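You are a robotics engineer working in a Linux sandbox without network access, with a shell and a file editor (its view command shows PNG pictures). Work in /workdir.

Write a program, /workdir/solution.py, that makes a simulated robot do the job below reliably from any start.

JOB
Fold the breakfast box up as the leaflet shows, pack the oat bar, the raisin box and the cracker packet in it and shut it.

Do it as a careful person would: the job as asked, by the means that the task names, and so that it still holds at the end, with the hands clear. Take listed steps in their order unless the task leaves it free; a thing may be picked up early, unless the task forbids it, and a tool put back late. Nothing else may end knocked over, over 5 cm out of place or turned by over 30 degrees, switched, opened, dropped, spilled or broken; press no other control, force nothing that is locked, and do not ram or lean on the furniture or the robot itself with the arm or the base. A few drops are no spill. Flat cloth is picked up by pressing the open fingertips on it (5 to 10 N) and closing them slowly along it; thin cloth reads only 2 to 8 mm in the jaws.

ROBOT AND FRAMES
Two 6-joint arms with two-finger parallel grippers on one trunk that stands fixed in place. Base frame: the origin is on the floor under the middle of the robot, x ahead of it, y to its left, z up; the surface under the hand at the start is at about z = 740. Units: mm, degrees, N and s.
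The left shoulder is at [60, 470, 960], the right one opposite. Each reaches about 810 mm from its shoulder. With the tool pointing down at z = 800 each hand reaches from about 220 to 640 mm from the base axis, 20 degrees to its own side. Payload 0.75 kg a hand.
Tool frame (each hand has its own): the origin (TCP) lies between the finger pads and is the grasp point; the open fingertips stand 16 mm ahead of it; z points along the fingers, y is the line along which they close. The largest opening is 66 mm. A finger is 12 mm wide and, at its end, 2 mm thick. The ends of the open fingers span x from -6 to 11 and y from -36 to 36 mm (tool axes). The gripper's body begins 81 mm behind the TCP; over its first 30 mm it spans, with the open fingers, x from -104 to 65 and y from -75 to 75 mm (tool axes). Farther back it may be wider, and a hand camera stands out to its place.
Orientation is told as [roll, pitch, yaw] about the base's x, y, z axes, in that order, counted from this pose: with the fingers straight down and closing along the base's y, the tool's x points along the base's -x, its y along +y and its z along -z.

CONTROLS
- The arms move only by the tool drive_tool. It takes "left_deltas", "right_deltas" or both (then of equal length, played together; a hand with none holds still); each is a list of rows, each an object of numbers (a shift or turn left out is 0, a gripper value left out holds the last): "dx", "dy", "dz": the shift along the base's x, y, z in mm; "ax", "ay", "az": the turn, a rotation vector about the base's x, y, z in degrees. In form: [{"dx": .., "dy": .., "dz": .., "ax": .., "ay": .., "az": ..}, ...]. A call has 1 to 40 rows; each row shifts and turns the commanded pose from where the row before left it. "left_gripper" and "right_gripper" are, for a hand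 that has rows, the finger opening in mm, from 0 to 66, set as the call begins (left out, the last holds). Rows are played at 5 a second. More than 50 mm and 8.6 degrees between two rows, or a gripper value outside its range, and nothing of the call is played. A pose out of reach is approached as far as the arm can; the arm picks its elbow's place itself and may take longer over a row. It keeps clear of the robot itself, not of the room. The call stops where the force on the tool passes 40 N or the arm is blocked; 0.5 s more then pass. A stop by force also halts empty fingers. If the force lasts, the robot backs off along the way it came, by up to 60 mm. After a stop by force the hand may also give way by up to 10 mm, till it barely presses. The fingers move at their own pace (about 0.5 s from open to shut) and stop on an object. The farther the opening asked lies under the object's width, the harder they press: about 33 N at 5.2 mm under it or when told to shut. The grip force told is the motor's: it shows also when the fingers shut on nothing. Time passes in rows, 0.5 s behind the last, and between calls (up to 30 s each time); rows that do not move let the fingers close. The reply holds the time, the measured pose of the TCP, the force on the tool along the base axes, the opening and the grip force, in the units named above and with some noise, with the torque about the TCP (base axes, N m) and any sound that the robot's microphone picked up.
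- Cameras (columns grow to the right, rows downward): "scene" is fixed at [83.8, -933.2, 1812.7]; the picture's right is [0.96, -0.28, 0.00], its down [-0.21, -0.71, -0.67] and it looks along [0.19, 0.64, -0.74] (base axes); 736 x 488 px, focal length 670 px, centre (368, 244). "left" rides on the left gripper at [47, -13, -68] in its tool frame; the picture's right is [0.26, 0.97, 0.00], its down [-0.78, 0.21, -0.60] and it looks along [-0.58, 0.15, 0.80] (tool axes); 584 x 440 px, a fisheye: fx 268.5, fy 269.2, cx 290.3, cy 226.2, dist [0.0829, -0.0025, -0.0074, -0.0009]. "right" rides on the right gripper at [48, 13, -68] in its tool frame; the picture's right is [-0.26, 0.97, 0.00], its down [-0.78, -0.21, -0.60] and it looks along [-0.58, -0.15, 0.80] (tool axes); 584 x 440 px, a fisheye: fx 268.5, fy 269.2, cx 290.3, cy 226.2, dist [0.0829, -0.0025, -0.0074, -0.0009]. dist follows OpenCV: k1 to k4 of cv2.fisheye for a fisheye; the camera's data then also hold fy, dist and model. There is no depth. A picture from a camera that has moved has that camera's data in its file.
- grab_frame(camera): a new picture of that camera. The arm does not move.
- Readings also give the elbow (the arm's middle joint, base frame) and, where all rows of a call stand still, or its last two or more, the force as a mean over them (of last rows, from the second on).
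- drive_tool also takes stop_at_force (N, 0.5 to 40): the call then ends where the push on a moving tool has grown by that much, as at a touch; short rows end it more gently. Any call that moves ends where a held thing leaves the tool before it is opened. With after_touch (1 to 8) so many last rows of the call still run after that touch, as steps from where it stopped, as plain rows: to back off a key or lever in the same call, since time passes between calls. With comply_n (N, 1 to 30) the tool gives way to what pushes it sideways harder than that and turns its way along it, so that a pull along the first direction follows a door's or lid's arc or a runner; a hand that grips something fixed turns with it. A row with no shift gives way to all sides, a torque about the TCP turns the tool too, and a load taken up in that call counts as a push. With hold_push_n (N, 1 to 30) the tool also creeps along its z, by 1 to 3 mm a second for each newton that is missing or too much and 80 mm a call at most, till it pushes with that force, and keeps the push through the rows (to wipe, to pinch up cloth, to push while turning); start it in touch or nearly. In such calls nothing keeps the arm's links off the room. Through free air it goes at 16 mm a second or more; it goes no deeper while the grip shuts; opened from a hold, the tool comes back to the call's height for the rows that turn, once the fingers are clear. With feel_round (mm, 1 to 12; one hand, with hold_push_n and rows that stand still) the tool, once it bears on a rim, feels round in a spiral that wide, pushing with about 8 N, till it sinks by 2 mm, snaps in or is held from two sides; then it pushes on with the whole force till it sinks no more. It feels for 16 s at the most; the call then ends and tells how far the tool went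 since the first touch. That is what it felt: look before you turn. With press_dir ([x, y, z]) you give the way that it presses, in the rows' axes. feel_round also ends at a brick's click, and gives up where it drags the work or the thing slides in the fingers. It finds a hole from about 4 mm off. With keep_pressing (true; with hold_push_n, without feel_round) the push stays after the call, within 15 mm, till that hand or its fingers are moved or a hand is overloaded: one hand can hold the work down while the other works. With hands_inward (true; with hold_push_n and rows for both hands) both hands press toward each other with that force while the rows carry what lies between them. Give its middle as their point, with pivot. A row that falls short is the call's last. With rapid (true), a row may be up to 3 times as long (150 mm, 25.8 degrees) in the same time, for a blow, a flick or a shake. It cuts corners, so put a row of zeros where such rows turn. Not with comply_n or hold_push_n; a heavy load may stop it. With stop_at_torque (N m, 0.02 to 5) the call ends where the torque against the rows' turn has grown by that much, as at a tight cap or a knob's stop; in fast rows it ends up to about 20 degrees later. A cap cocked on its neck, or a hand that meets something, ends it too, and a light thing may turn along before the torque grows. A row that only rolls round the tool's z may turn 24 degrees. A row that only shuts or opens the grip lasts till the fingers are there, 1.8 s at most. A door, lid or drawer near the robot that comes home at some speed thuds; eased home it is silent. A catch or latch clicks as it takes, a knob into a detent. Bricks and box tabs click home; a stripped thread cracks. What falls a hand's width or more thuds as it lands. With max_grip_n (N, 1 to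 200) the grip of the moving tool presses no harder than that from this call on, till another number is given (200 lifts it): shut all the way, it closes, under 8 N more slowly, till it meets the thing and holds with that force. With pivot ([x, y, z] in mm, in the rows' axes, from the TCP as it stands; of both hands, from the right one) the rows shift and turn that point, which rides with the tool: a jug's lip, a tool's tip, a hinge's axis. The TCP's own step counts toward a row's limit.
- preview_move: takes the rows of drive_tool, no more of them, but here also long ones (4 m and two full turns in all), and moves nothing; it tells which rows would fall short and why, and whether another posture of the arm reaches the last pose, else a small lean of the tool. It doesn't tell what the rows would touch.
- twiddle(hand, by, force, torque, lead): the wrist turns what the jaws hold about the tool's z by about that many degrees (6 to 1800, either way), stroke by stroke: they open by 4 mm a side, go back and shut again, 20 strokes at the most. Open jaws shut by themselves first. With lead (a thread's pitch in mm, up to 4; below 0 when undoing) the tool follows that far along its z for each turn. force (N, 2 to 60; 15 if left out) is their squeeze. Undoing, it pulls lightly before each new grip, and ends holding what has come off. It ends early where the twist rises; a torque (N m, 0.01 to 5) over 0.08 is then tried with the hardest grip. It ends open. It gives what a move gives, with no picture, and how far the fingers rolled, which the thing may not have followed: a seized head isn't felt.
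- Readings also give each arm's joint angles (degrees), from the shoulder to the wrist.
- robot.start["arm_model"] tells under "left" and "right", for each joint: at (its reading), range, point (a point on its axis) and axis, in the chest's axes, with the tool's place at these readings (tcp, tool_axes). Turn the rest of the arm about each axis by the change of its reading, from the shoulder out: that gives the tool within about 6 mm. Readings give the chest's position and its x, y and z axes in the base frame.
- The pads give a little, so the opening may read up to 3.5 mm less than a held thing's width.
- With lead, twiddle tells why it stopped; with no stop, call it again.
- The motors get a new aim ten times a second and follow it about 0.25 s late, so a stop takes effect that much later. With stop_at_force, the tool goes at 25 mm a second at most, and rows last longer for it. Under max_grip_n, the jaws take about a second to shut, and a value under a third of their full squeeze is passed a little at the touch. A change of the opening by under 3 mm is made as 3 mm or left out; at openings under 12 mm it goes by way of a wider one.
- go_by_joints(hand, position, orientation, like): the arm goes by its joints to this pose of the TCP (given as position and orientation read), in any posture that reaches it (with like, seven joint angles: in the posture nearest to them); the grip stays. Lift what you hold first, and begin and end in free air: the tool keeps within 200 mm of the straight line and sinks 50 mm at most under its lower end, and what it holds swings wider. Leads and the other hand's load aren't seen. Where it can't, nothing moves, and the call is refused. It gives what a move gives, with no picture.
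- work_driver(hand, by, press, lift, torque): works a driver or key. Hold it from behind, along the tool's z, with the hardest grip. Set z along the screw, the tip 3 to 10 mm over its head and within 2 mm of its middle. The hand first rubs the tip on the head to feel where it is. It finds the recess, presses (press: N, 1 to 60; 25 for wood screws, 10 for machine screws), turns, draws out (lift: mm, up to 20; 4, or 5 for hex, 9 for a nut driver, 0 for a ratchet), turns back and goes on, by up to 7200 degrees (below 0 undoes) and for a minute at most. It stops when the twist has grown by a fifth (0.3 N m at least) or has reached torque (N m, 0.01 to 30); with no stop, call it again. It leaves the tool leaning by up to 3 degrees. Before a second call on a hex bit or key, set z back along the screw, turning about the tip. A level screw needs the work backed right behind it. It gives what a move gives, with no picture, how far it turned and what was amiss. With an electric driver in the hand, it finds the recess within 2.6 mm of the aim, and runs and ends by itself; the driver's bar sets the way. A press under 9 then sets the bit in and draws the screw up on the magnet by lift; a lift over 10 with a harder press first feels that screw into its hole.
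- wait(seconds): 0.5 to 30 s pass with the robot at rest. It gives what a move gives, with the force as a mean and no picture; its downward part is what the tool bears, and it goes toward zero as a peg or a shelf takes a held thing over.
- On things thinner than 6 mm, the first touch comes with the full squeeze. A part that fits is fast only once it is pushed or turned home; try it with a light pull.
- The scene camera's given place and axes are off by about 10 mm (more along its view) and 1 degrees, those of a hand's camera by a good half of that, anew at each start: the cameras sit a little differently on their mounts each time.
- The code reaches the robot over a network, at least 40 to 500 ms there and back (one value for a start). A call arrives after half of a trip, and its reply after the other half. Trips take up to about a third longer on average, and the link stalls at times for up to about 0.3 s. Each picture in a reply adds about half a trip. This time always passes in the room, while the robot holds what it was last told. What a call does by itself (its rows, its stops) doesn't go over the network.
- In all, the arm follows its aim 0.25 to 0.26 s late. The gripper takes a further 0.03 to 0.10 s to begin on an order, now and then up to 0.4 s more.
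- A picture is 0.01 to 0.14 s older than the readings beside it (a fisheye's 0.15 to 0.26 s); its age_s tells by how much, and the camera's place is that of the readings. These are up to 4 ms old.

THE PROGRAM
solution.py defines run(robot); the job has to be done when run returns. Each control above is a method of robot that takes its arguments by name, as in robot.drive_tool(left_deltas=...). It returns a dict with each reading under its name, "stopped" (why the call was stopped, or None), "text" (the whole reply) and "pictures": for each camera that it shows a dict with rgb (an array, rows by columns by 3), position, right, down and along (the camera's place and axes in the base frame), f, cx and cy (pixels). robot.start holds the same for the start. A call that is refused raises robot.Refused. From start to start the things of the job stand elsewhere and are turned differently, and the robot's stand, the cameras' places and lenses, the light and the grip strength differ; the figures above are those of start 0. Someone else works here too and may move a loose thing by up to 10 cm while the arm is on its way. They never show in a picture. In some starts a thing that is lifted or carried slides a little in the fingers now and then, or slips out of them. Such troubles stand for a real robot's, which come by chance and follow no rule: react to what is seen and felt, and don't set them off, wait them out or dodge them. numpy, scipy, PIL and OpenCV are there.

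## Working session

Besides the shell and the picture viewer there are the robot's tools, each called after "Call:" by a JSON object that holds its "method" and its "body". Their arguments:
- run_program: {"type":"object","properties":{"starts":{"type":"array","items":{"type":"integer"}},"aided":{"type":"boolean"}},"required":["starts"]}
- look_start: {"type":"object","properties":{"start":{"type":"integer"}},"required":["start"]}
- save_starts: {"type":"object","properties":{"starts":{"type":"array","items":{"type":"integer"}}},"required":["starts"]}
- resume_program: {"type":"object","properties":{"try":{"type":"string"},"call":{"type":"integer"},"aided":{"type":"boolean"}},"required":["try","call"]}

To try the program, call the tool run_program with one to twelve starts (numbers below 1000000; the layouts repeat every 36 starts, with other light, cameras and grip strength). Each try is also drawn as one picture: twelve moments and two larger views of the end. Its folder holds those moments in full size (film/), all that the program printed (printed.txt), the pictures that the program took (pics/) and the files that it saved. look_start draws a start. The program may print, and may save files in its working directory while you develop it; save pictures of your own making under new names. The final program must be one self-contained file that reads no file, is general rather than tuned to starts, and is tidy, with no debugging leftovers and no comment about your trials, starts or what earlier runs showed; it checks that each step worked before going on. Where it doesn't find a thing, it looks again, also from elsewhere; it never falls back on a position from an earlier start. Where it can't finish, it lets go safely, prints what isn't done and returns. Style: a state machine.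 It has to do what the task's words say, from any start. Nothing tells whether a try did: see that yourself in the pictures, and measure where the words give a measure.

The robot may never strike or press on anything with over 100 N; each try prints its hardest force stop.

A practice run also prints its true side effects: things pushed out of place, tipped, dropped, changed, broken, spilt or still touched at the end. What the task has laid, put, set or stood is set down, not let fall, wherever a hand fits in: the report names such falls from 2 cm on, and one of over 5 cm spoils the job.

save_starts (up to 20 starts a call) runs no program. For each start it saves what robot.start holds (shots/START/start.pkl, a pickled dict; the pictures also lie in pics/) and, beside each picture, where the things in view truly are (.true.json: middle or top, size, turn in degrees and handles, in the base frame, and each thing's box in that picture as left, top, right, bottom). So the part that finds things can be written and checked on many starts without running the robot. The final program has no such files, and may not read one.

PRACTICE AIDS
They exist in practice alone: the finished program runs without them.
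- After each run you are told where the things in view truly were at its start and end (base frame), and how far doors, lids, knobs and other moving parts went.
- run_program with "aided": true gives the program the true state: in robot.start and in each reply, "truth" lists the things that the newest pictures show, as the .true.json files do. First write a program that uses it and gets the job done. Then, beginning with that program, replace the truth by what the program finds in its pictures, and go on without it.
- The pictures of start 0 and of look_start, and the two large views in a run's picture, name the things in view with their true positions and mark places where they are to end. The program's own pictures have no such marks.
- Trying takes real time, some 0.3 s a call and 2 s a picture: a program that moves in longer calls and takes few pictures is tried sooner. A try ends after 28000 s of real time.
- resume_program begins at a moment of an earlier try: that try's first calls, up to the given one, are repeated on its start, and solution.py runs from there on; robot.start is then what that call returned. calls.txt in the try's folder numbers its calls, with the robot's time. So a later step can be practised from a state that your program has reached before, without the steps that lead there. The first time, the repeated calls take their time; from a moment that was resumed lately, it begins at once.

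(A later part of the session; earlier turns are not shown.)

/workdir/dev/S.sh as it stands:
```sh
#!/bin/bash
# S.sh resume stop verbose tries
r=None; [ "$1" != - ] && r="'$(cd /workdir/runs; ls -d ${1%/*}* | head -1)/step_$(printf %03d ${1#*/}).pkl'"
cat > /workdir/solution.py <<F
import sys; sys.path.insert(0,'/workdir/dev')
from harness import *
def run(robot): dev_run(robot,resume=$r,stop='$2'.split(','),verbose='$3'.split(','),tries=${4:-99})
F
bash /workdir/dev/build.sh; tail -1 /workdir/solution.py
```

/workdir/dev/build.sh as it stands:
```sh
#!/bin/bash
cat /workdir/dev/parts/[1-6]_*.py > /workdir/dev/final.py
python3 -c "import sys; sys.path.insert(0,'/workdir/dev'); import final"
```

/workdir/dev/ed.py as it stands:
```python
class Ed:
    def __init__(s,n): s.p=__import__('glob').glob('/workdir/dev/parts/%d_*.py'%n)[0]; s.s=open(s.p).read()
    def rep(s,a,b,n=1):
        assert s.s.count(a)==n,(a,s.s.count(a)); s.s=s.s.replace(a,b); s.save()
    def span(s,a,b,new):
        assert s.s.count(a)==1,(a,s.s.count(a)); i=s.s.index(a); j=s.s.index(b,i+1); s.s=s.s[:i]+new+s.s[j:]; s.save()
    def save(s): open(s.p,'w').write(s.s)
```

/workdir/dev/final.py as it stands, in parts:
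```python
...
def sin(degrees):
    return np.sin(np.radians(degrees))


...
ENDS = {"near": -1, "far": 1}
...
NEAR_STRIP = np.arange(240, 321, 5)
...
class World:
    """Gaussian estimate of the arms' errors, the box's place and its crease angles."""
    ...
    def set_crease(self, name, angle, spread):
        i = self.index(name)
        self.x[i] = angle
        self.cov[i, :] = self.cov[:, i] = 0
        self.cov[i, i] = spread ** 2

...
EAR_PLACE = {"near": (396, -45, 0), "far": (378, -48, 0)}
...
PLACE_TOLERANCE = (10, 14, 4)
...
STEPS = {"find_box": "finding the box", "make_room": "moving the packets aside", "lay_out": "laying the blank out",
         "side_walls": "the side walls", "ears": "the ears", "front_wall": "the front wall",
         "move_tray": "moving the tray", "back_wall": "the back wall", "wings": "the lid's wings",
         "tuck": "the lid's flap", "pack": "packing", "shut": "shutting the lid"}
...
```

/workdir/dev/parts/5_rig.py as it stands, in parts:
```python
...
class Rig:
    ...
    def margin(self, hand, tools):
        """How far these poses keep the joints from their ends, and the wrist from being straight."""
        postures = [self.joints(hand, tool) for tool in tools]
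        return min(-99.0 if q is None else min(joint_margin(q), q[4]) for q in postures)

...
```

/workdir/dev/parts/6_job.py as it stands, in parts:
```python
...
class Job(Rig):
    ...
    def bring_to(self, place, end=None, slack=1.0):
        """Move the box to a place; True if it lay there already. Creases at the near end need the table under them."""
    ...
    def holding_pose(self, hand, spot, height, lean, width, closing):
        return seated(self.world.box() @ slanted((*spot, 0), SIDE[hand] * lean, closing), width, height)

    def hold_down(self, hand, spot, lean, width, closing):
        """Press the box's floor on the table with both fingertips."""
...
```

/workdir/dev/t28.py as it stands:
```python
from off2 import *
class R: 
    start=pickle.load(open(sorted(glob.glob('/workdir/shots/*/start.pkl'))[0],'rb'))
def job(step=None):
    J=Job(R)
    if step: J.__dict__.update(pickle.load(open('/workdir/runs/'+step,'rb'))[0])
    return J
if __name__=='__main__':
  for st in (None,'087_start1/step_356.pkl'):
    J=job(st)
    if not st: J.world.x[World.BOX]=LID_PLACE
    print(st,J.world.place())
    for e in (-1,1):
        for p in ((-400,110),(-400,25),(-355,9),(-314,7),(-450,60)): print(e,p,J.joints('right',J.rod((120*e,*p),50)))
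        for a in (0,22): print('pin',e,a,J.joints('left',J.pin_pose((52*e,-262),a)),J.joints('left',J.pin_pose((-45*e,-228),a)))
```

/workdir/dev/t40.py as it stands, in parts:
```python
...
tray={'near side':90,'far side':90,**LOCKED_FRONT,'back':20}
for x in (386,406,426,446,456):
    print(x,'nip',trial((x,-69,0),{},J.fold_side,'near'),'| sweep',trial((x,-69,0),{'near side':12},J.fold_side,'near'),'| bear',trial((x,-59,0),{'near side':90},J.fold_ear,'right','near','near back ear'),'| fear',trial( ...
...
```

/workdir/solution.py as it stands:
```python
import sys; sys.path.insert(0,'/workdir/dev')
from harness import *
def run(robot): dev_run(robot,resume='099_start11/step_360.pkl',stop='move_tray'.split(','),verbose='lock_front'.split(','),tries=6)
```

```bash
cd /workdir/dev; cat > t41.py <<'E'
from t28 import *
J=job()
for k in CREASES: J.world.set_crease(k,0,1)
def m(place,spot,lean):
    J.world.x[World.BOX]=place
    return round(J.margin('left',[J.holding_pose('left',spot,h,lean,40,X) for h in (0,70,110)]))
for spot,lean in (((40,-10),30),((35,0),30),((35,0),36),((30,10),36),((35,5),38)):
    print(spot,lean,[m((x,y,0),spot,lean) for x in (390,410,426) for y in (-69,-55)])
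for spot,lean in (((45,-228),30),((35,-228),30),((35,-222),32),((30,-218),30),((25,-215),30)):
    print(spot,lean,[m((x,y,0),spot,lean) for x in (386,398,416,428) for y in (133,150,165)])
E
python3 t41.py; grep -n "meet the other" /workdir/runs/099*/log.txt | head
```

```text
(40, -10) 30 [6, 9, 1, 5, -99, 1]
(35, 0) 30 [9, 11, 5, 8, 1, 5]
(35, 0) 36 [11, 13, 8, 10, 5, 7]
(30, 10) 36 [13, 15, 10, 13, 8, 10]
(35, 5) 38 [12, 14, 9, 11, 6, 9]
(45, -228) 30 [1, 6, 9, -3, 3, 7, -99, -2, 3, -99, -99, -1]
(35, -228) 30 [3, 8, 11, 1, 5, 9, -99, 1, 5, -99, -3, 2]
(35, -222) 32 [6, 10, 12, 4, 8, 11, -1, 4, 7, -99, 1, 5]
(30, -218) 30 [7, 10, 13, 5, 8, 11, 0, 5, 8, -99, 2, 6]
(25, -215) 30 [8, 12, 14, 6, 10, 13, 3, 7, 10, -1, 4, 8]
/workdir/runs/099_start17/log.txt:40:   TEXT 183 right hand out of reach, approached as far as the arm can: row 1 (row 1: the arm would meet the other arm; short by 5.0 mm and 1.0 degrees)
/workdir/runs/099_start17/log.txt:41:   TEXT 185 right hand out of reach, approached as far as the arm can: row 1 (row 1: the arm would meet the other arm; short by 5.0 mm and 1.0 degrees)
/workdir/runs/099_start17/log.txt:42:   TEXT 186 right hand out of reach, approached as far as the arm can: row 1 (row 1: the arm would meet the other arm; short by 3.0 mm and 0.0 degrees)
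```

```bash
cd /workdir/dev; python3 - <<'E'
from ed import Ed
e=Ed(6)
e.rep('''LID_PLACE = (386, 150, 0)
''','''FRONT_PLACE = (382, -45, 0)
LID_PLACE = (386, 153, 0)
''')
e.rep('''        if not self.bring_to(EAR_PLACE["near"], "near", slack=1.5):''','''        if not self.bring_to(FRONT_PLACE, slack=1.2):''')
e.rep('''        return (np.abs(self.world.place() - place) < slack * np.array(PLACE_TOLERANCE)).all()
''','''        """Whether the box lies at a place. After repeated setbacks it has to do so more closely."""
        if self.attempts["setbacks at " + STEPS[self.state]] > 1:
            slack = 0.7
        return (np.abs(self.world.place() - place) < slack * np.array(PLACE_TOLERANCE)).all()
''')
e.rep('''            place = (max(place[0], NEAR_STRIP[self.table_seen < 0].max(initial=0) + 126), *place[1:])
''','''            edge = NEAR_STRIP[self.table_seen < 0].max(initial=0)
            place = place + max(0, edge + 126 - place[0]) * np.array([1, 0.5, 0])
''')
e.rep('''        self.hold_down("left", {"near": (40, -10), "far": (-40, -45)}[end], 30, 40, X)
''','''        self.hold_down("left", *{"near": ((36, -3), 34), "far": ((-40, -43), 30)}[end], 40, X)
''')
e.rep('''        name, spot = end + " wing", (-45 * ENDS[end], -228)
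''','''        name, spot = end + " wing", {"near": (36, -221), "far": (-45, -228)}[end]
''')
e.rep('''CARD + out * sin(angle) + off, 30, 40, X)''','''CARD + out * sin(angle) + off, 31, 40, X)''')
e.rep('''        name, s = end + " side", ENDS[end]
        station = {"near": -40, "far": -78}[end]
''','''        name, station = end + " side", {"near": -37, "far": -78}[end]
''')
e.rep('''self.bring_to(LID_PLACE, end, slack=1.2)''','''self.bring_to(LID_PLACE, end)''')
E
sed -i 's/^for x in (386,406,426,446,456):/for x in (386,396,410,426):/' t40.py; bash build.sh; python3 t40.py | head -4; bash S.sh - none none
```

```text
386 nip r23 | sweep l11 r22 | bear l21 r17 | fear l22 r23 | top l8 r33 | lock l7 r32 | sw l26 r36 | fw l7 r19
396 nip r22 | sweep l9 r23 | bear l22 r18 | fear l23 r23 | top l6 r32 | lock l5 r32 | sw l24 r37 | fw l5 r20
410 nip r20 | sweep l7 r24 | bear l23 r20 | fear l24 r24 | top l3 r31 | lock l1 r31 | sw l22 r38 | fw l1 r21
426 nip r18 | sweep l3 r25 | bear l25 r21 | fear l25 r26 | top l-1 r29 | lock l-99 r29 | sw l18 r38 | fw l-99 r23
def run(robot): dev_run(robot,resume=None,stop='none'.split(','),verbose='none'.split(','),tries=99)
```

Call:
{"method": "run_program", "body": {"starts": [6,11,13,1,5,7], "aided": true}}

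```text
start 6: the program ran to its end; ended at 861 s after 429 calls; force stops 4, the hardest at 44 N; side effects: none; picture: runs/104_start6/film.png
truly, at the start (base frame, mm): breakfast box middle [475.0, -259.0, 741.0], turned -159.0 degrees; oat bar middle [328.0, 59.0, 750.0], turned 82.0 degrees; breakfast box inside top [475.0, -261.0, 743.0], turned -159.0 degrees; raisin box middle [482.0, 128.0, 749.0], turned 49.0 degrees; cracker packet middle [625.0, 79.0, 750.0], turned 120.0 degrees; breakfast box right side middle [362.0, -303.0, 741.0], turned to 0.0 degrees (shut 90.0, open 0.0); breakfast box right front ear middle [316.0, -185.0, 741.0], turned to -0.0 degrees (shut 90.0, open 0.0); breakfast box right back ear middle [408.0, -420.0, 741.0], turned to 0.0 degrees (shut 90.0, open 0.0); breakfast box front wall middle [429.0, -142.0, 741.0], turned to -0.0 degrees (shut 90.0, open 0.0); breakfast box back wall middle [521.0, -376.0, 741.0], turned to -0.0 degrees (shut 90.0, open 0.0); breakfast box wall top middle [419.0, -117.0, 741.0], turned to 0.0 degrees (shut 90.0, open 0.0); breakfast box inner wall middle [409.0, -92.0, 741.0], turned to 0.0 degrees (shut 90.0, open 0.0); breakfast box left side middle [587.0, -215.0, 741.0], turned to 0.0 degrees (shut 90.0, open 0.0); breakfast box right lid wing middle [463.0, -532.0, 741.0], turned to 0.0 degrees (shut 90.0, open 0.0); breakfast box left front ear middle [541.0, -97.0, 741.0], turned to -0.0 degrees (shut 90.0, open 0.0); breakfast box left back ear middle [633.0, -332.0, 741.0], turned to 0.0 degrees (shut 90.0, open 0.0)
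truly, at the end (base frame, mm): breakfast box middle [389.0, -47.0, 741.0], turned -178.0 degrees; breakfast box inside top [389.0, -49.0, 743.0], turned -178.0 degrees; cracker packet middle [625.0, 79.0, 750.0], turned 120.0 degrees; breakfast box inner wall middle [386.0, 61.0, 797.0], turned to 46.9 degrees (shut 90.0, open 0.0); breakfast box wall top middle [385.0, 83.0, 783.0], turned to 54.0 degrees (shut 90.0, open 0.0); breakfast box front wall middle [386.0, 70.0, 761.0], turned to 52.4 degrees (shut 90.0, open 0.0); breakfast box right back ear middle [322.0, -147.0, 765.0], turned to 89.1 degrees (shut 90.0, open 0.0); breakfast box left front ear middle [454.0, 55.0, 766.0], turned to 87.5 degrees (shut 90.0, open 0.0); breakfast box left back ear middle [462.0, -144.0, 766.0], turned to 88.5 degrees (shut 90.0, open 0.0); breakfast box right front ear middle [319.0, 50.0, 766.0], turned to 88.1 degrees (shut 90.0, open 0.0); breakfast box back wall middle [393.0, -173.0, 742.0], turned to 0.0 degrees (shut 90.0, open 0.0); breakfast box right side middle [293.0, -50.0, 766.0], turned to 89.9 degrees (shut 90.0, open 0.0); breakfast box left side middle [486.0, -44.0, 766.0], turned to 89.3 degrees (shut 90.0, open 0.0); breakfast box lid middle [396.0, -293.0, 742.0], turned to -0.0 degrees (shut 90.0, open 0.0); breakfast box right lid wing middle [285.0, -299.0, 742.0], turned to 0.2 degrees (shut 90.0, open 0.0); breakfast box left lid wing middle [507.0, -293.0, 742.0], turned to 0.2 degrees (shut 90.0, open 0.0)
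truly, parts that move: breakfast box right side turns from 90 (shut) to 0 (open) degrees: 0 at the start, 0 to 161 on the way, 89.9 at the end; breakfast box right front ear turns from 90 (shut) to 0 (open) degrees: -0 at the start, -78.4 to 165.4 on the way, 88.1 at the end; breakfast box right back ear turns from 90 (shut) to 0 (open) degrees: 0 at the start, -78.4 to 165.8 on the way, 89.1 at the end; breakfast box front wall turns from 90 (shut) to 0 (open) degrees: -0 at the start, -0.2 to 91.3 on the way, 52.4 at the end; breakfast box back wall turns from 90 (shut) to 0 (open) degrees: -0 at the start, -0.4 to 0.7 on the way, 0 at the end; breakfast box wall top turns from 90 (shut) to 0 (open) degrees: 0 at the start, -0.4 to 103.9 on the way, 54 at the end; breakfast box inner wall turns from 90 (shut) to 0 (open) degrees: 0 at the start, -0.1 to 91.2 on the way, 46.9 at the end; breakfast box left side turns from 90 (shut) to 0 (open) degrees: 0 at the start, 0 to 160.8 on the way, 89.3 at the end
Setback at the front wall: stopped in row 2 (left hand): the force on the tool passed its limit at 40 N (the readings are from after the stop); the commanded pose is now the measured one
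Setback at the front wall: stopped in row 2 (left hand): the force on the tool passed its limit at 44 N (the readings are from after the stop); the commanded pose is now the measured one
Setback at the front wall: stopped in row 2 (left hand): the force on the tool passed its limit at 43 N (the readings are from after the stop); the commanded pose is now the measured one
Gave up (setbacks at the front wall: 3 tries). Not done: the front wall, moving the tray, the back wall, the lid's wings, the lid's flap, packing, shutting the lid.

start 11: the program ran to its end; ended at 1198 s after 623 calls; force stops 0; side effects: none; picture: runs/104_start11/film.png
truly, at the start (base frame, mm): breakfast box middle [315.0, -186.0, 741.0], turned 159.0 degrees; oat bar middle [257.0, 163.0, 750.0], turned 43.0 degrees; breakfast box inside top [314.0, -188.0, 743.0], turned 159.0 degrees; raisin box middle [604.0, 107.0, 749.0], turned 114.0 degrees; cracker packet middle [414.0, 96.0, 750.0], turned -106.0 degrees; breakfast box left side middle [427.0, -231.0, 741.0], turned to 0.0 degrees (shut 90.0, open 0.0); breakfast box front wall middle [361.0, -69.0, 741.0], turned to -0.0 degrees (shut 90.0, open 0.0); breakfast box left front ear middle [473.0, -112.0, 741.0], turned to -0.0 degrees (shut 90.0, open 0.0); breakfast box wall top middle [371.0, -44.0, 741.0], turned to -0.0 degrees (shut 90.0, open 0.0); breakfast box inner wall middle [381.0, -19.0, 741.0], turned to 0.0 degrees (shut 90.0, open 0.0); breakfast box right side middle [202.0, -142.0, 741.0], turned to 0.0 degrees (shut 90.0, open 0.0); breakfast box back wall middle [269.0, -303.0, 741.0], turned to -0.0 degrees (shut 90.0, open 0.0); breakfast box right front ear middle [249.0, -24.0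, 741.0], turned to -0.0 degrees (shut 90.0, open 0.0); breakfast box left back ear middle [381.0, -347.0, 741.0], turned to 0.0 degrees (shut 90.0, open 0.0); leaflet middle [675.0, -209.0, 873.0], turned -102.0 degrees; breakfast box right back ear middle [157.0, -259.0, 741.0], turned to 0.0 degrees (shut 90.0, open 0.0)
truly, at the end (base frame, mm): breakfast box wall top middle [378.0, 268.0, 790.0], turned to 80.7 degrees (shut 90.0, open 0.0); breakfast box front wall middle [379.0, 271.0, 766.0], turned to 89.5 degrees (shut 90.0, open 0.0); breakfast box inner wall middle [378.0, 264.0, 767.0], turned to 98.4 degrees (shut 90.0, open 0.0); breakfast box back wall middle [369.0, 67.0, 766.0], turned to 87.5 degrees (shut 90.0, open 0.0); breakfast box lid middle [373.0, 162.0, 786.0], turned to 94.4 degrees (shut 90.0, open 0.0); breakfast box left side middle [470.0, 165.0, 766.0], turned to 90.3 degrees (shut 90.0, open 0.0); breakfast box right side middle [277.0, 174.0, 766.0], turned to 90.4 degrees (shut 90.0, open 0.0); leaflet middle [675.0, -209.0, 873.0], turned -102.0 degrees
truly, parts that move: breakfast box left side turns from 90 (shut) to 0 (open) degrees: 0 at the start, 0 to 160.8 on the way, 90.3 at the end; breakfast box front wall turns from 90 (shut) to 0 (open) degrees: -0 at the start, -0.2 to 90.6 on the way, 89.5 at the end; breakfast box left front ear turns from 90 (shut) to 0 (open) degrees: -0 at the start, -77.7 to 164.3 on the way, 89.6 at the end; breakfast box wall top turns from 90 (shut) to 0 (open) degrees: -0 at the start, -0.2 to 103.6 on the way, 80.7 at the end; breakfast box inner wall turns from 90 (shut) to 0 (open) degrees: 0 at the start, -0.1 to 111 on the way, 98.4 at the end; breakfast box right side turns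 from 90 (shut) to 0 (open) degrees: 0 at the start, 0 to 161.3 on the way, 90.4 at the end; breakfast box back wall turns from 90 (shut) to 0 (open) degrees: -0 at the start, -0.5 to 90.5 on the way, 87.5 at the end; breakfast box right front ear turns from 90 (shut) to 0 (open) degrees: -0 at the start, -78.8 to 164.7 on the way, 89.6 at the end
The box is folded, packed and shut.

start 13: the program ran to its end; ended at 1078 s after 603 calls; force stops 0; side effects: none; picture: runs/104_start13/film.png
truly, at the start (base frame, mm): breakfast box middle [478.0, -175.0, 741.0], turned -161.0 degrees; oat bar middle [555.0, 387.0, 750.0], turned 158.0 degrees; breakfast box inside top [479.0, -177.0, 743.0], turned -161.0 degrees; raisin box middle [468.0, 212.0, 749.0], turned -141.0 degrees; cracker packet middle [613.0, 109.0, 750.0], turned -17.0 degrees; breakfast box front wall middle [438.0, -56.0, 741.0], turned to -0.0 degrees (shut 90.0, open 0.0); breakfast box right front ear middle [323.0, -93.0, 741.0], turned to -0.0 degrees (shut 90.0, open 0.0); breakfast box right side middle [364.0, -214.0, 741.0], turned to 0.0 degrees (shut 90.0, open 0.0); breakfast box wall top middle [429.0, -30.0, 741.0], turned to -0.0 degrees (shut 90.0, open 0.0); breakfast box inner wall middle [420.0, -5.0, 741.0], turned to 0.0 degrees (shut 90.0, open 0.0); breakfast box left front ear middle [551.0, -16.0, 741.0], turned to -0.0 degrees (shut 90.0, open 0.0); breakfast box left side middle [592.0, -136.0, 741.0], turned to 0.0 degrees (shut 90.0, open 0.0); breakfast box back wall middle [519.0, -294.0, 741.0], turned to -0.0 degrees (shut 90.0, open 0.0); breakfast box right back ear middle [404.0, -332.0, 741.0], turned to 0.0 degrees (shut 90.0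, open 0.0); breakfast box left back ear middle [632.0, -255.0, 741.0], turned to 0.0 degrees (shut 90.0, open 0.0); breakfast box lid middle [557.0, -408.0, 741.0], turned to 0.0 degrees (shut 90.0, open 0.0)
truly, at the end (base frame, mm): breakfast box middle [411.0, 173.0, 741.0], turned -180.0 degrees; oat bar middle [555.0, 387.0, 750.0], turned 158.0 degrees; breakfast box inside top [411.0, 171.0, 743.0], turned -180.0 degrees; raisin box middle [350.0, 350.0, 749.0], turned -180.0 degrees; cracker packet middle [613.0, 109.0, 750.0], turned -17.0 degrees; breakfast box lid flap middle [411.0, -174.0, 830.0], turned to 0.9 degrees (shut 90.0, open 0.0); breakfast box wall top middle [411.0, 271.0, 790.0], turned to 80.8 degrees (shut 90.0, open 0.0); breakfast box lid middle [411.0, -65.0, 791.0], turned to -1.3 degrees (shut 90.0, open 0.0); breakfast box right lid wing middle [322.0, -62.0, 809.0], turned to 101.3 degrees (shut 90.0, open 0.0); breakfast box front wall middle [411.0, 275.0, 766.0], turned to 89.5 degrees (shut 90.0, open 0.0); breakfast box inner wall middle [411.0, 268.0, 767.0], turned to 98.2 degrees (shut 90.0, open 0.0); breakfast box left lid wing middle [522.0, -68.0, 792.0], turned to 0.3 degrees (shut 90.0, open 0.0); breakfast box left side middle [507.0, 173.0, 766.0], turned to 90.3 degrees (shut 90.0, open 0.0); breakfast box right side middle [314.0, 173.0, 766.0], turned to 90.3 degrees (shut 90.0, open 0.0); breakfast box back wall middle [411.0, 49.0, 750.0], turned to 20.8 degrees (shut 90.0, open 0.0); breakfast box left back ear middle [480.0, 74.0, 765.0], turned to 87.9 degrees (shut 90.0, open 0.0)
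truly, parts that move: breakfast box front wall turns from 90 (shut) to 0 (open) degrees: -0 at the start, -0.2 to 90.6 on the way, 89.5 at the end; breakfast box right front ear turns from 90 (shut) to 0 (open) degrees: -0 at the start, -78.9 to 164 on the way, 89.6 at the end; breakfast box right side turns from 90 (shut) to 0 (open) degrees: 0 at the start, 0 to 161.4 on the way, 90.3 at the end; breakfast box wall top turns from 90 (shut) to 0 (open) degrees: -0 at the start, -0.2 to 103.9 on the way, 80.8 at the end; breakfast box inner wall turns from 90 (shut) to 0 (open) degrees: 0 at the start, 0 to 110.9 on the way, 98.2 at the end; breakfast box left front ear turns from 90 (shut) to 0 (open) degrees: -0 at the start, -78.6 to 163.7 on the way, 89.6 at the end; breakfast box left side turns from 90 (shut) to 0 (open) degrees: 0 at the start, 0 to 161.1 on the way, 90.3 at the end; breakfast box back wall turns from 90 (shut) to 0 (open) degrees: -0 at the start, -0.8 to 81.2 on the way, 20.8 at the end
Gave up (near wing: 8 tries). Not done: the lid's wings, the lid's flap, packing, shutting the lid.

start 1: the program ran to its end; ended at 998 s after 561 calls; force stops 0; side effects: none; picture: runs/104_start1/film.png
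truly, at the start (base frame, mm): breakfast box middle [297.0, -42.0, 741.0], turned 159.0 degrees; oat bar middle [374.0, 444.0, 750.0], turned -178.0 degrees; breakfast box inside top [296.0, -44.0, 743.0], turned 159.0 degrees; raisin box middle [284.0, 334.0, 749.0], turned -128.0 degrees; cracker packet middle [483.0, 199.0, 750.0], turned -101.0 degrees; breakfast box left side middle [409.0, -86.0, 741.0], turned to 0.0 degrees (shut 90.0, open 0.0); breakfast box front wall middle [342.0, 75.0, 741.0], turned to -0.0 degrees (shut 90.0, open 0.0); breakfast box left front ear middle [455.0, 33.0, 741.0], turned to -0.0 degrees (shut 90.0, open 0.0); breakfast box wall top middle [352.0, 100.0, 741.0], turned to -0.0 degrees (shut 90.0, open 0.0); breakfast box inner wall middle [362.0, 126.0, 741.0], turned to 0.0 degrees (shut 90.0, open 0.0); breakfast box back wall middle [251.0, -160.0, 741.0], turned to -0.0 degrees (shut 90.0, open 0.0); breakfast box right side middle [184.0, 1.0, 741.0], turned to 0.0 degrees (shut 90.0, open 0.0); breakfast box left back ear middle [364.0, -203.0, 741.0], turned to 0.0 degrees (shut 90.0, open 0.0); breakfast box right front ear middle [231.0, 120.0, 741.0], turned to -0.0 degrees (shut 90.0, open 0.0); breakfast box right back ear middle [139.0, -115.0, 741.0], turned to 0.0 degrees (shut 90.0, open 0.0); breakfast box lid middle [208.0, -272.0, 741.0], turned to 0.0 degrees (shut 90.0, open 0.0)
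truly, at the end (base frame, mm): breakfast box wall top middle [376.0, 274.0, 790.0], turned to 80.3 degrees (shut 90.0, open 0.0); breakfast box front wall middle [376.0, 278.0, 766.0], turned to 89.5 degrees (shut 90.0, open 0.0); breakfast box inner wall middle [376.0, 271.0, 767.0], turned to 98.8 degrees (shut 90.0, open 0.0); breakfast box back wall middle [370.0, 73.0, 766.0], turned to 87.5 degrees (shut 90.0, open 0.0); breakfast box lid middle [373.0, 169.0, 786.0], turned to 94.4 degrees (shut 90.0, open 0.0); breakfast box left side middle [469.0, 173.0, 766.0], turned to 90.8 degrees (shut 90.0, open 0.0); breakfast box right side middle [277.0, 179.0, 766.0], turned to 90.9 degrees (shut 90.0, open 0.0); leaflet middle [700.0, -85.0, 873.0], turned -74.0 degrees
truly, parts that move: breakfast box left side turns from 90 (shut) to 0 (open) degrees: 0 at the start, 0 to 161.2 on the way, 90.8 at the end; breakfast box front wall turns from 90 (shut) to 0 (open) degrees: -0 at the start, -0.2 to 90.6 on the way, 89.5 at the end; breakfast box left front ear turns from 90 (shut) to 0 (open) degrees: -0 at the start, -78.8 to 166.7 on the way, 89.6 at the end; breakfast box wall top turns from 90 (shut) to 0 (open) degrees: -0 at the start, -0.6 to 101 on the way, 80.3 at the end; breakfast box inner wall turns from 90 (shut) to 0 (open) degrees: 0 at the start, 0 to 111.3 on the way, 98.8 at the end; breakfast box back wall turns from 90 (shut) to 0 (open) degrees: -0 at the start, -0.6 to 90.5 on the way, 87.5 at the end; breakfast box right side turns from 90 (shut) to 0 (open) degrees: 0 at the start, 0 to 161.3 on the way, 90.9 at the end; breakfast box left back ear turns from 90 (shut) to 0 (open) degrees: 0 at the start, -78.9 to 165.1 on the way,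 89.5 at the end
The box is folded, packed and shut.

start 5: the program ran to its end; ended at 1268 s after 665 calls; force stops 0; side effects: none; picture: runs/104_start5/film.png
truly, at the start (base frame, mm): breakfast box middle [337.0, -155.0, 741.0], turned -165.0 degrees; oat bar middle [391.0, 140.0, 750.0], turned -165.0 degrees; breakfast box inside top [337.0, -157.0, 743.0], turned -165.0 degrees; raisin box middle [546.0, 119.0, 749.0], turned -85.0 degrees; cracker packet middle [448.0, 251.0, 750.0], turned -105.0 degrees; breakfast box inner wall middle [291.0, 19.0, 741.0], turned to 0.0 degrees (shut 90.0, open 0.0); breakfast box right side middle [220.0, -186.0, 741.0], turned to 0.0 degrees (shut 90.0, open 0.0); breakfast box wall top middle [297.0, -7.0, 741.0], turned to 0.0 degrees (shut 90.0, open 0.0); breakfast box front wall middle [304.0, -34.0, 741.0], turned to -0.0 degrees (shut 90.0, open 0.0); breakfast box back wall middle [369.0, -277.0, 741.0], turned to -0.0 degrees (shut 90.0, open 0.0); breakfast box left side middle [453.0, -124.0, 741.0], turned to 0.0 degrees (shut 90.0, open 0.0); breakfast box left front ear middle [420.0, -1.0, 741.0], turned to -0.0 degrees (shut 90.0, open 0.0); breakfast box right front ear middle [187.0, -63.0, 741.0], turned to -0.0 degrees (shut 90.0, open 0.0); breakfast box right back ear middle [252.0, -307.0, 741.0], turned to 0.0 degrees (shut 90.0, open 0.0); breakfast box left back ear middle [485.0, -245.0, 741.0], turned to 0.0 degrees (shut 90.0, open 0.0); breakfast box lid middle [400.0, -393.0, 741.0], turned to 0.0 degrees (shut 90.0, open 0.0)
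truly, at the end (base frame, mm): breakfast box inside top [378.0, 176.0, 743.0], turned -178.0 degrees; breakfast box wall top middle [376.0, 276.0, 790.0], turned to 80.9 degrees (shut 90.0, open 0.0); breakfast box front wall middle [376.0, 280.0, 766.0], turned to 89.5 degrees (shut 90.0, open 0.0); breakfast box inner wall middle [376.0, 273.0, 767.0], turned to 98.2 degrees (shut 90.0, open 0.0); breakfast box back wall middle [381.0, 75.0, 766.0], turned to 87.5 degrees (shut 90.0, open 0.0); breakfast box lid middle [379.0, 171.0, 786.0], turned to 94.4 degrees (shut 90.0, open 0.0); breakfast box left side middle [475.0, 181.0, 766.0], turned to 89.8 degrees (shut 90.0, open 0.0); breakfast box right side middle [282.0, 175.0, 766.0], turned to 91.2 degrees (shut 90.0, open 0.0); breakfast box right lid wing middle [286.0, 171.0, 767.0], turned to 88.5 degrees (shut 90.0, open 0.0)
truly, parts that move: breakfast box inner wall turns from 90 (shut) to 0 (open) degrees: 0 at the start, 0 to 110.8 on the way, 98.2 at the end; breakfast box right side turns from 90 (shut) to 0 (open) degrees: 0 at the start, 0 to 161.5 on the way, 91.2 at the end; breakfast box wall top turns from 90 (shut) to 0 (open) degrees: 0 at the start, -1 to 99.5 on the way, 80.9 at the end; breakfast box front wall turns from 90 (shut) to 0 (open) degrees: -0 at the start, -0.2 to 90.6 on the way, 89.5 at the end; breakfast box back wall turns from 90 (shut) to 0 (open) degrees: -0 at the start, -0.2 to 90.5 on the way, 87.5 at the end; breakfast box left side turns from 90 (shut) to 0 (open) degrees: 0 at the start, 0 to 160.9 on the way, 89.8 at the end; breakfast box left front ear turns from 90 (shut) to 0 (open) degrees: -0 at the start, -77.9 to 164.4 on the way, 89.6 at the end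; breakfast box right front ear turns from 90 (shut) to 0 (open) degrees: -0 at the start, -78.9 to 164.1 on the way, 89.6 at the end
Setback at packing: the raisin box is not in the fingers
The box is folded, packed and shut.

start 7: the program ran to its end; ended at 1020 s after 581 calls; force stops 0; side effects: none; picture: runs/104_start7/film.png
truly, at the start (base frame, mm): breakfast box middle [345.0, -253.0, 741.0], turned -167.0 degrees; oat bar middle [371.0, 179.0, 750.0], turned 144.0 degrees; breakfast box inside top [345.0, -254.0, 743.0], turned -167.0 degrees; raisin box middle [502.0, 145.0, 749.0], turned 68.0 degrees; cracker packet middle [398.0, 76.0, 750.0], turned -170.0 degrees; breakfast box front wall middle [316.0, -130.0, 741.0], turned to -0.0 degrees (shut 90.0, open 0.0); breakfast box wall top middle [310.0, -104.0, 741.0], turned to -0.0 degrees (shut 90.0, open 0.0); breakfast box inner wall middle [304.0, -77.0, 741.0], turned to 0.0 degrees (shut 90.0, open 0.0); breakfast box right front ear middle [199.0, -156.0, 741.0], turned to -0.0 degrees (shut 90.0, open 0.0); breakfast box left front ear middle [433.0, -101.0, 741.0], turned to -0.0 degrees (shut 90.0, open 0.0); breakfast box right side middle [227.0, -280.0, 741.0], turned to 0.0 degrees (shut 90.0, open 0.0); breakfast box left side middle [462.0, -226.0, 741.0], turned to 0.0 degrees (shut 90.0, open 0.0); breakfast box back wall middle [373.0, -375.0, 741.0], turned to -0.0 degrees (shut 90.0, open 0.0); breakfast box right back ear middle [255.0, -402.0, 741.0], turned to 0.0 degrees (shut 90.0, open 0.0); breakfast box left back ear middle [490.0, -348.0, 741.0], turned to 0.0 degrees (shut 90.0, open 0.0); leaflet middle [692.0, -207.0, 873.0], turned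 -79.0 degrees
truly, at the end (base frame, mm): breakfast box wall top middle [381.0, 272.0, 790.0], turned to 81.0 degrees (shut 90.0, open 0.0); breakfast box front wall middle [381.0, 275.0, 766.0], turned to 89.5 degrees (shut 90.0, open 0.0); breakfast box inner wall middle [381.0, 268.0, 767.0], turned to 98.0 degrees (shut 90.0, open 0.0); breakfast box back wall middle [377.0, 71.0, 766.0], turned to 87.5 degrees (shut 90.0, open 0.0); breakfast box lid middle [379.0, 166.0, 786.0], turned to 94.4 degrees (shut 90.0, open 0.0); breakfast box left side middle [476.0, 171.0, 766.0], turned to 90.6 degrees (shut 90.0, open 0.0); breakfast box right side middle [283.0, 175.0, 766.0], turned to 90.6 degrees (shut 90.0, open 0.0); leaflet middle [692.0, -207.0, 873.0], turned -79.0 degrees
truly, parts that move: breakfast box front wall turns from 90 (shut) to 0 (open) degrees: -0 at the start, -0.3 to 90.6 on the way, 89.5 at the end; breakfast box wall top turns from 90 (shut) to 0 (open) degrees: -0 at the start, -0.4 to 101.2 on the way, 81 at the end; breakfast box inner wall turns from 90 (shut) to 0 (open) degrees: 0 at the start, 0 to 111.2 on the way, 98 at the end; breakfast box right front ear turns from 90 (shut) to 0 (open) degrees: -0 at the start, -77.8 to 164.6 on the way, 89.6 at the end; breakfast box left front ear turns from 90 (shut) to 0 (open) degrees: -0 at the start, -77.8 to 165.3 on the way, 89.6 at the end; breakfast box right side turns from 90 (shut) to 0 (open) degrees: 0 at the start, 0 to 160.9 on the way, 90.6 at the end; breakfast box left side turns from 90 (shut) to 0 (open) degrees: 0 at the start, 0 to 160.8 on the way, 90.6 at the end; breakfast box back wall turns from 90 (shut) to 0 (open) degrees: -0 at the start, -0.4 to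 90.5 on the way, 87.5 at the end
The box is folded, packed and shut.
```

```bash
cd /workdir/dev; bash C.sh 104 | sed 's/ ERR\[[^]]*\]//g' | cut -c1-2200
```

```text
== 104_start1
move_packet:c:p (33) move_box drag_blank (43) move_box drag_blank (53) (71) nip:n:s (82) sweep:n:s (115) move_box (127) nip:f:s (139) sweep:f:s (173) move_box (185) ear:f:f:b:e (203) ear:f:f:f:e (221) move_box (233) ear:n:n:b:e (251) ear:n:n:f:e (269) move_box (281) nip:i (292 inner 11) break_wall_top (312 front 30) lock_front "324 heard: click, click" (330 front 90 inner 99) move_box (348) break_back_wall (364 lid -2) raise_back_wall (376 lid -1) start_wing:n (393 lid -2 nw 17) wing:n sweep:n:w (421 lid -2 nw 89) start_wing:f (438 lid -2 nw 89 fw 16) wing:f sweep:f:w (474 lid -1 fw 98) tuck (487 lid -2 tuck 55 nw 89) move_packet:o:b (504 nw 89) move_packet:c:p (521 nw 89) move_packet:r:b (538 nw 89) shut_lid (561 lid 94 tuck 68/85 fs 91) 
  !!The box is folded, packed and shut. END 561 t 997.8
== 104_start11
move_packet:o:b move_packet:c:p (47) move_box drag_blank (57) move_box drag_blank (67) (85) nip:n:s (96) sweep:n:s (130) move_box (142) nip:f:s (154) nip:f:s (166) sweep:f:s (200) move_box (212) ear:f:f:b:e (230) ear:f:f:f:e (248) move_box (260) ear:n:n:b:e (278) ear:n:n:f:e (296) move_box (308) nip:i (319 inner 10) break_wall_top (339 front 30) lock_front "351 heard: click, click" (357 front 90 top 70/80 inner 99) move_box (375) break_back_wall (391 lid -1) raise_back_wall (403 lid -1) start_wing:n (420 lid -1 nw 17) wing:n sweep:n:w (450 lid -1 nw 89) start_wing:f (467 lid -2 nw 89 fw 16) wing:f sweep:f:w (503 lid -1 nw 89 fw 98) tuck (518 lid -1 tuck 21/57 nw 89 fw 98) tuck (534 lid -1 tuck 62 nw 89 fw 98) move_packet:o:b (551 nw 89) move_packet:c:p (572 nw 89) move_packet:r:b nudge_packet:r:b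 (583 nw 89) move_packet:r:b (600 nw 89) shut_lid (623 lid 94 tuck 85 fs 90) 
  !!The box is folded, packed and shut. END 623 t 1197.0
== 104_start13
move_packet:r:b (33) move_box drag_blank (43) move_box drag_blank (53) (71) nip:n:s (82) sweep:n:s (109) move_box (121) nip:f:s (134) sweep:f:s (168) ear:f:f:b:e (186) ear:f:f:f:e (204) move_box (216) ear:n:n:b:e (234) ear:n:n:f:e (252) move_box (264) nip:i (275 inner 11) break_wall_top (295 front 29 inner 9) lock_front "307 heard: click, click" (313 front 90 inner 98) move_box (331) break_back_wall (347 lid -2) raise_back_wall (359 lid -1) move_box (371 ns 90) start_wing:n (388 lid -1 nw 31/15) wing:n sweep:n:w (418 lid -1 ns 90 nw 45/90) wing:n sweep:n:w (440 lid -1 ns 90 nw 42/94) move_box (452 ns 90 nw 42/94) wing:n sweep:n:w (474 lid -1 ns 90 nw 32/97) wing:n sweep:n:w (501 lid -1 ns 90 nw 45/99) move_box (513 ns 90 nw 45/99) wing:n sweep:n:w (535 lid -1 ns 90 nw 28/100) wing:n sweep:n:w (560 lid -1 ns 90 nw 33/101) move_box (572 ns 90 nw 33/101) wing:n sweep:n:w (599 lid -1 ns 90 nw 42/101) let_go 
  !!Gave up (near wing: 8 tries). Not done: the lid's wings, the lid's flap, packing, sh END 603 t 1078.2
== 104_start5
move_packet:c:p move_packet:o:b move_packet:r:b (61) move_box drag_blank (71) move_box drag_blank (81) (99) nip:n:s (112) nip:n:s (123) sweep:n:s (155) move_box (167) nip:f:s (179) nip:f:s (191) move_box (203) sweep:f:s (237) move_box (249) ear:f:f:b:e (267) ear:f:f:f:e (285) move_box (297) ear:n:n:b:e (315) ear:n:n:f:e (333) move_box (345) nip:i (356 inner 11) break_wall_top (376 front 30) lock_front "388 heard: click, click" (394 front 90 top 70/80 inner 98) move_box (412) break_back_wall (428 lid -1) raise_back_wall (440 lid -1) start_wing:n (457 lid -2 ns 90 nw 17) wing:n sweep:n:w (487 lid -1 nw 88) start_wing:f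 (504 lid -1 ns 91 nw 88 fw 17) wing:f sweep:f:w (540 lid -1 nw 88 fw 97) tuck (555 lid -1 tuck 59 nw 88 fw 97) move_packet:o:b (572 tuck 59 nw 88 fw 97) move_packet:c:p (591 tuck 59 nw 88) move_packet:r:b 
  !!Setback at packing: the raisin box is not in the fingers let_go (607 tuck 59 nw 88) move_packet:r:b STOP616:left tool (625 tuck 59 nw 88 fw 97) move_packet:r:b (642 tuck 59 nw 88 fw 97) shut_lid (665 lid 94 tuck 68/85 fs 90 fw 97) 
  !!The box is folded, packed and shut. END 665 t 1266.8
== 104_start6
move_packet:o:b move_packet:r:b (53) move_box drag_blank (63) move_box drag_blank (73) (91) nip:n:s (102) sweep:n:s (136) move_box (148) nip:f:s (161) sweep:f:s (193) ear:f:f:b:e (211) ear:f:f:f:e (229) move_box (241) ear:n:n:b:e (259) ear:n:n:f:e (277) move_box (289) nip:i (300 inner 11) break_wall_top (320 front 28) lock_front (338 front 61/51 top 77/54 inner 96/47) lock_front STOP348:l40N let_go (355 front 51 top 78/54 inner 96/47) lock_front STOP365:l44N let_go (374 front 52 top 78/54 inner 96/47) move_box (386 front 56/44 top 78/54 inner 96/47) move_box (398 front 56/41 top 77/54 inner 96/47) lock_front STOP408:l43N let_go (415 front 52 top 77/54 inner 96/47) lock_front STOP425:l43N let_go 
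  !!Gave up (setbacks at the front wall: 3 tries). Not done: the front wall, moving the  END 429 t 860.8
== 104_start7
move_packet:o:b move_packet:c:p move_packet:r:b (61) move_box drag_blank (71) move_box drag_blank (81) (99) nip:n:s (110) sweep:n:s (144) move_box (156) nip:f:s (168) sweep:f:s (202) ear:f:f:b:e (220) ear:f:f:f:e (238) move_box (250) ear:n:n:b:e (268) ear:n:n:f:e (286) move_box (298) nip:i (309 inner 8) break_wall_top (329 front 32) lock_front "341 heard: click, click" (347 front 90 top 70/81 inner 98) move_box (365) break_back_wall (381 lid -2) raise_back_wall (393 lid -1) start_wing:n (410 lid -1 nw 17) wing:n sweep:n:w (438 lid -1 nw 89) start_wing:f (455 lid -2 fw 16) wing:f sweep:f:w (491 lid -1 nw 89 fw 96) tuck (507 lid -2 tuck 56) move_packet:o:b (524 nw 89) move_packet:c:p (541 nw 89) move_packet:r:b (558 lid -2 nw 89) shut_lid (581 lid 94 tuck 85) 
  !!The box is folded, packed and shut. END 581 t 1019.6
```

```bash
cd /workdir/dev; cat harness.py; sed -n '/break_wall_top/,$p' /workdir/runs/104_start6/log.txt | cut -c1-220 | head -40; ls /workdir/runs/104_start6/step_* | tail -12; grep -n "" /workdir/runs/104_start6/calls.txt | sed -n 320,342p | cut -c1-200
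```

```text
import sys,pickle,copy,time,traceback,json,os
sys.path.insert(0,'/workdir/dev')
import final
from final import *
TN={'far side':'left side','near side':'right side','far front ear':'left front ear','near front ear':'right front ear','far back ear':'left back ear','near back ear':'right back ear','front':'front wall','top':'wall top','inner':'inner wall','back':'back wall','lid':'lid','far wing':'left lid wing','near wing':'right lid wing','tuck':'lid flap'}
SH={k:''.join(w[0] for w in k.split()) if ' ' in k else k for k in TN}
def fmt(a): return '['+' '.join('%.0f'%v if abs(v)>=20 else '%.1f'%v for v in np.ravel(a))+']'
class Proxy:
    def __init__(s,robot): s.robot=robot; s.start=robot.start; s.Refused=robot.Refused; s.n=0; s.truth={}; s.f=open('log.txt','w'); s.t=robot.start['time_s']; s.take(robot.start)
    def take(s,r):
        for t in r.get('truth',[]): s.truth[t['name']]=dict(t,n=s.n)
        s.t=r.get('time_s',s.t)
    def say(s,*a): print(*[fmt(v) if isinstance(v,np.ndarray) else v for v in a],file=s.f,flush=True)
    def __getattr__(s,k):
        def call(**kw):
            r=getattr(s.robot,k)(**kw); s.n+=1; s.take(r)
            if k=='drive_tool':
                if r['stopped']: s.say('   STOP',s.n,r['stopped'][:150])
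                for l in r['text'].split('\n'):
                    if l.startswith('heard') or 'short' in l: s.say('   TEXT',s.n,l[:200])
            if k=='preview_move' and 'short' in r['text']: s.say('   PREVIEW',r['text'][:200].replace('\n','|'))
            return r
        return call
def true_place(T):
    b=T['breakfast box']; ref={'front wall':(0,125.7),'back wall':(0,-125.7),'left side':(120.65,0),'right side':(-120.65,0),'inner wall':(0,180),'lid':(0,-246.4)}
    A=[(0,0)];B=[b['centre'][:2]]
    for k,v in ref.items():
        t=T.get('breakfast box '+k)
        if t and t['n']==b['n'] and t['centre'][2]<743 and abs(t['now'])<2: A.append(v);B.append(t['centre'][:2])
    if len(A)<3: return np.r_[b['centre'][:2],wrap(b['yaw']-180)]
    A=np.array(A)@[1,1j];B=np.array(B)@[1,1j]
    z=((B-B.mean())*np.conj(A-A.mean())).sum(); z/=abs(z); c=B.mean()-z*A.mean()
    return np.array([c.real,c.imag,np.degrees(np.angle(z))])
class Dev(Job):
    verbose=()
    def say(s,*a): s.robot.say(*a)
    def picture(s,hand):
        data=s.robot.grab_frame(camera=hand)['pictures'][hand]; p=Picture(data,hand,s.arms[hand].q,s.arms[hand].width); data['width']=s.arms[hand].width
        p.file=os.getcwd()+'/im_%03d.pkl'%s.robot.n; pickle.dump((data,hand,p.joints,s.world,dict(s.robot.truth)),open(p.file,'wb')); return p
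    def true_angles(s): return {k:s.robot.truth['breakfast box '+v]['now'] for k,v in TN.items() if 'breakfast box '+v in s.robot.truth}
    def report(s,tag):
        T=s.robot.truth
        if 'breakfast box' not in T: return s.say(tag,s.robot.n,s.world.place(),getattr(s.world,'fit',''),*['%s %.0f'%(SH[k],v) for k,v in s.world.angles().items() if abs(v)>1])
        tp=true_place(T); ta=s.true_angles(); out=[]
        for k,v in s.world.angles().items():
            t=ta.get(k)
            if t is not None and (abs(v-t)>3 or (k in s.changed and abs(t)>1)): out.append('%s %.0f/%s'%(SH[k],v,t if T['breakfast box '+TN[k]]['n']>=s.robot.n-1 else '(%s)'%t))
        s.say(tag,s.robot.n,'t%d'%s.robot.t,s.world.place(),'err',s.world.place()-tp,'tilt%d'%T['breakfast box']['tilt'] if T['breakfast box']['tilt'] else '','%d/%d'%tuple(getattr(s.world,'fit',(0,0))),*out)
    def survey(s):
        was=s.fresh; s.changed=list(s.doubts)
        try: super().survey()
        finally:
            if not was: s.report('  survey')
    def survey_blank(s):
        s.changed=[]; super().survey_blank(); s.report('  blank')
    def note_packets(s,p):
        pickle.dump((s.world,p.file,p.hand,p.joints,dict(s.robot.truth)),open('pk_%03d.pkl'%s.robot.n,'wb'))
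        seen=super().note_packets(p); T=s.robot.truth
        s.say('  packets',s.robot.n,*['%s %s%s'%(n[:3],fmt(s.packets[n].round()),'e'+fmt(np.r_[s.packets[n][:2]-T[n]['centre'][:2],wrap(s.packets[n][2]-T[n]['yaw'],180)]) if n in T else '') for n in seen])
        return seen
    def go(s,goals,*a,**kw):
        super().go(goals,*a,**kw)
        fr=sys._getframe(1); 
        while fr.f_code.co_name in('glide','travel','swing','insist','press','drag','pin_lid','bear'): fr=fr.f_back
        if fr.f_code.co_name in s.verbose:
            B=s.world.box(); ta=s.true_angles(); out=[]
            for h in goals: out+=[h[0],apply(inverse(B)@s.at(h),TIP),'e',B[:3,:3].T@gap(s.goal[h],s.at(h))[:3],'F',(B[:3,:3].T@s.arms[h].force).round().astype(int).tolist(),'w%.0f'%s.arms[h].width]
            b=s.robot.truth.get('breakfast box')
            s.say('    %s:%d'%(fr.f_code.co_name,fr.f_lineno-fr.f_code.co_firstlineno),s.robot.n,*out,*['%s=%s'%(SH[k],ta.get(k)) for k in s.doubts],*(b['centre'][:2] if b else ''))
    def jaws(s,hand,*a,**kw):
        super().jaws(hand,*a,**kw); fr=sys._getframe(1)
        if fr.f_code.co_name in s.verbose: ta=s.true_angles(); s.say('    jaws',s.robot.n,'w%.1f'%s.arms[hand].width,'g%.0f'%s.reply[hand+'_gripper_force'],apply(inverse(s.world.box())@s.at(hand),TIP),*['%s=%s'%(SH[k],ta.get(k)) for k in s.doubts])
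    def step(s):
        d={k:v for k,v in s.__dict__.items() if k not in('robot','reply')}
        pickle.dump((d,s.robot.n,s.robot.truth),open('step_%03d.pkl'%s.robot.n,'wb'))
        if s.state in s.stop: raise KeyboardInterrupt
        s.say(s.state.upper(),s.robot.n); super().step()
    def attempt(s,name,limit): return super().attempt(name,min(limit,s.limit if name.startswith('setback') else s.tries))
for name in ('drag_blank','move_box','nudge_packet','move_packet','nip','sweep','fold_ear','break_wall_top','lock_front','break_back_wall','raise_back_wall','fold_wing','start_wing','fold_tuck','shut_lid','let_go'):
    def wrapped(s,*a,_n=name,**k):
        s.say('  >',_n,*[v for v in a if isinstance(v,(str,list))]); return getattr(Job,_n)(s,*a,**k)
    setattr(Dev,name,wrapped)
_obs=World.observe
def observe(w,pictures,doubts=None,panels=NAMES):
    J=CUR[0]; before=copy.deepcopy(w); ok=_obs(w,pictures,doubts,panels)
    pickle.dump((before,[(p.file,p.hand,p.joints) for p in pictures],doubts,panels,dict(J.robot.truth),w),open('obs_%03d.pkl'%J.robot.n,'wb'))
    if not ok or J.state in('find_box','lay_out') and 'cal' in J.verbose: J.changed=[]; J.report('  observe %s'%ok)
    return ok
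CUR=[None]
def dev_run(robot,resume=None,stop=(),verbose=(),limit=3,tries=99,before=None):
    P=Proxy(robot); J=Dev(P); CUR[0]=J; World.observe=observe; J.changed=[]
    final.print=lambda *a: (P.say('PRINT',*a),print(*a))
    if resume:
        d,P.n,T=pickle.load(open('/workdir/runs/'+resume,'rb')); J.__dict__.update(d); P.truth=T; J.table_seen=d.get('table_seen',J.table_seen)
        if J.state in list(STEPS)[6:]: [J.world.set_crease(k,v,0.05) for k,v in LOCKED_FRONT.items()]
    J.stop,J.verbose,J.limit,J.tries=stop,verbose,limit,tries
    try:
        if before: before(J)
        J.run()
    except KeyboardInterrupt: pass
    except Exception: P.say(traceback.format_exc()[-900:])
    P.say('END',P.n,'t',P.t)
  > break_wall_top
FRONT_WALL 317
  survey 320 t623 [382 -47 0.9] err [1.2 1.2 -0.5]  263/279 front 29/27.8 top 49/53.0
  > lock_front
FRONT_WALL 335
  survey 338 t664 [382 -46 1.1] err [1.1 1.8 -0.3]  218/252 front 61/50.7 top 77/54.1 inner 96/47.0
  > lock_front
   STOP 348 stopped in row 2 (left hand): the force on the tool passed its limit at 40 N (the readings are from after the stop); the commanded pose is now the mea
PRINT Setback at the front wall: stopped in row 2 (left hand): the force on the tool passed its limit at 40 N (the readings are from after the stop); the commanded pose is now the measured one
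  > let_go
FRONT_WALL 352
  survey 355 t704 [387 -45 0.8] err [1.2 2.3 -0.3]  240/266 front 55/51.4 top 78/54.0 inner 96/46.9
  > lock_front
   STOP 365 stopped in row 2 (left hand): the force on the tool passed its limit at 44 N (the readings are from after the stop); the commanded pose is now the mea
PRINT Setback at the front wall: stopped in row 2 (left hand): the force on the tool passed its limit at 44 N (the readings are from after the stop); the commanded pose is now the measured one
  > let_go
FRONT_WALL 369
  survey 374 t744 [392 -45 0.4] err [1.2 2.0 -0.3]  247/275 front 55/52.1 top 78/54.0 inner 96/46.9
  > move_box
FRONT_WALL 383
  survey 386 t768 [396 -41 -1.6] err [1.2 2.1 -0.4]  220/244 front 56/44.2 top 78/54.1 inner 96/47.0
  > move_box
FRONT_WALL 395
  survey 398 t791 [388 -41 1.3] err [0.9 2.0 -0.3]  215/234 front 56/41.4 top 77/54.0 inner 96/46.9
  > lock_front
   STOP 408 stopped in row 2 (left hand): the force on the tool passed its limit at 43 N (the readings are from after the stop); the commanded pose is now the mea
PRINT Setback at the front wall: stopped in row 2 (left hand): the force on the tool passed its limit at 43 N (the readings are from after the stop); the commanded pose is now the measured one
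  > let_go
FRONT_WALL 412
  survey 415 t830 [389 -43 1.3] err [1.0 2.1 -0.3]  246/274 front 56/52.3 top 77/54.0 inner 96/46.9
  > lock_front
   STOP 425 stopped in row 2 (left hand): the force on the tool passed its limit at 43 N (the readings are from after the stop); the commanded pose is now the mea
  > let_go
PRINT Gave up (setbacks at the front wall: 3 tries). Not done: the front wall, moving the tray, the back wall, the lid's wings, the lid's flap, packing, shutting the lid.
END 429 t 860.8
/workdir/runs/104_start6/step_256.pkl
/workdir/runs/104_start6/step_274.pkl
/workdir/runs/104_start6/step_277.pkl
/workdir/runs/104_start6/step_286.pkl
/workdir/runs/104_start6/step_297.pkl
/workdir/runs/104_start6/step_317.pkl
/workdir/runs/104_start6/step_335.pkl
/workdir/runs/104_start6/step_352.pkl
/workdir/runs/104_start6/step_369.pkl
/workdir/runs/104_start6/step_383.pkl
/workdir/runs/104_start6/step_395.pkl
/workdir/runs/104_start6/step_412.pkl
320:320 624.0 s grab_frame
321:321 632.4 s drive_tool
322:322 632.6 s grab_frame
323:323 634.2 s drive_tool
324:324 635.4 s drive_tool
325:325 640.1 s drive_tool
326:326 641.9 s drive_tool
327:327 644.2 s drive_tool
328:328 646.1 s drive_tool
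329:329 647.5 s drive_tool
330:330 649.2 s drive_tool
331:331 650.8 s drive_tool
332:332 652.3 s drive_tool
333:333 654.1 s drive_tool
334:334 655.4 s drive_tool
335:335 657.1 s drive_tool
336:336 664.9 s drive_tool
337:337 665.1 s grab_frame
338:338 665.5 s grab_frame
339:339 673.8 s drive_tool
340:340 674.0 s grab_frame
341:341 675.7 s drive_tool
342:342 676.9 s drive_tool
```

```bash
cd /workdir/dev; bash S.sh 104_start6/317 move_tray lock_front 3
```

```text
def run(robot): dev_run(robot,resume='104_start6/step_317.pkl',stop='move_tray'.split(','),verbose='lock_front'.split(','),tries=3)
```

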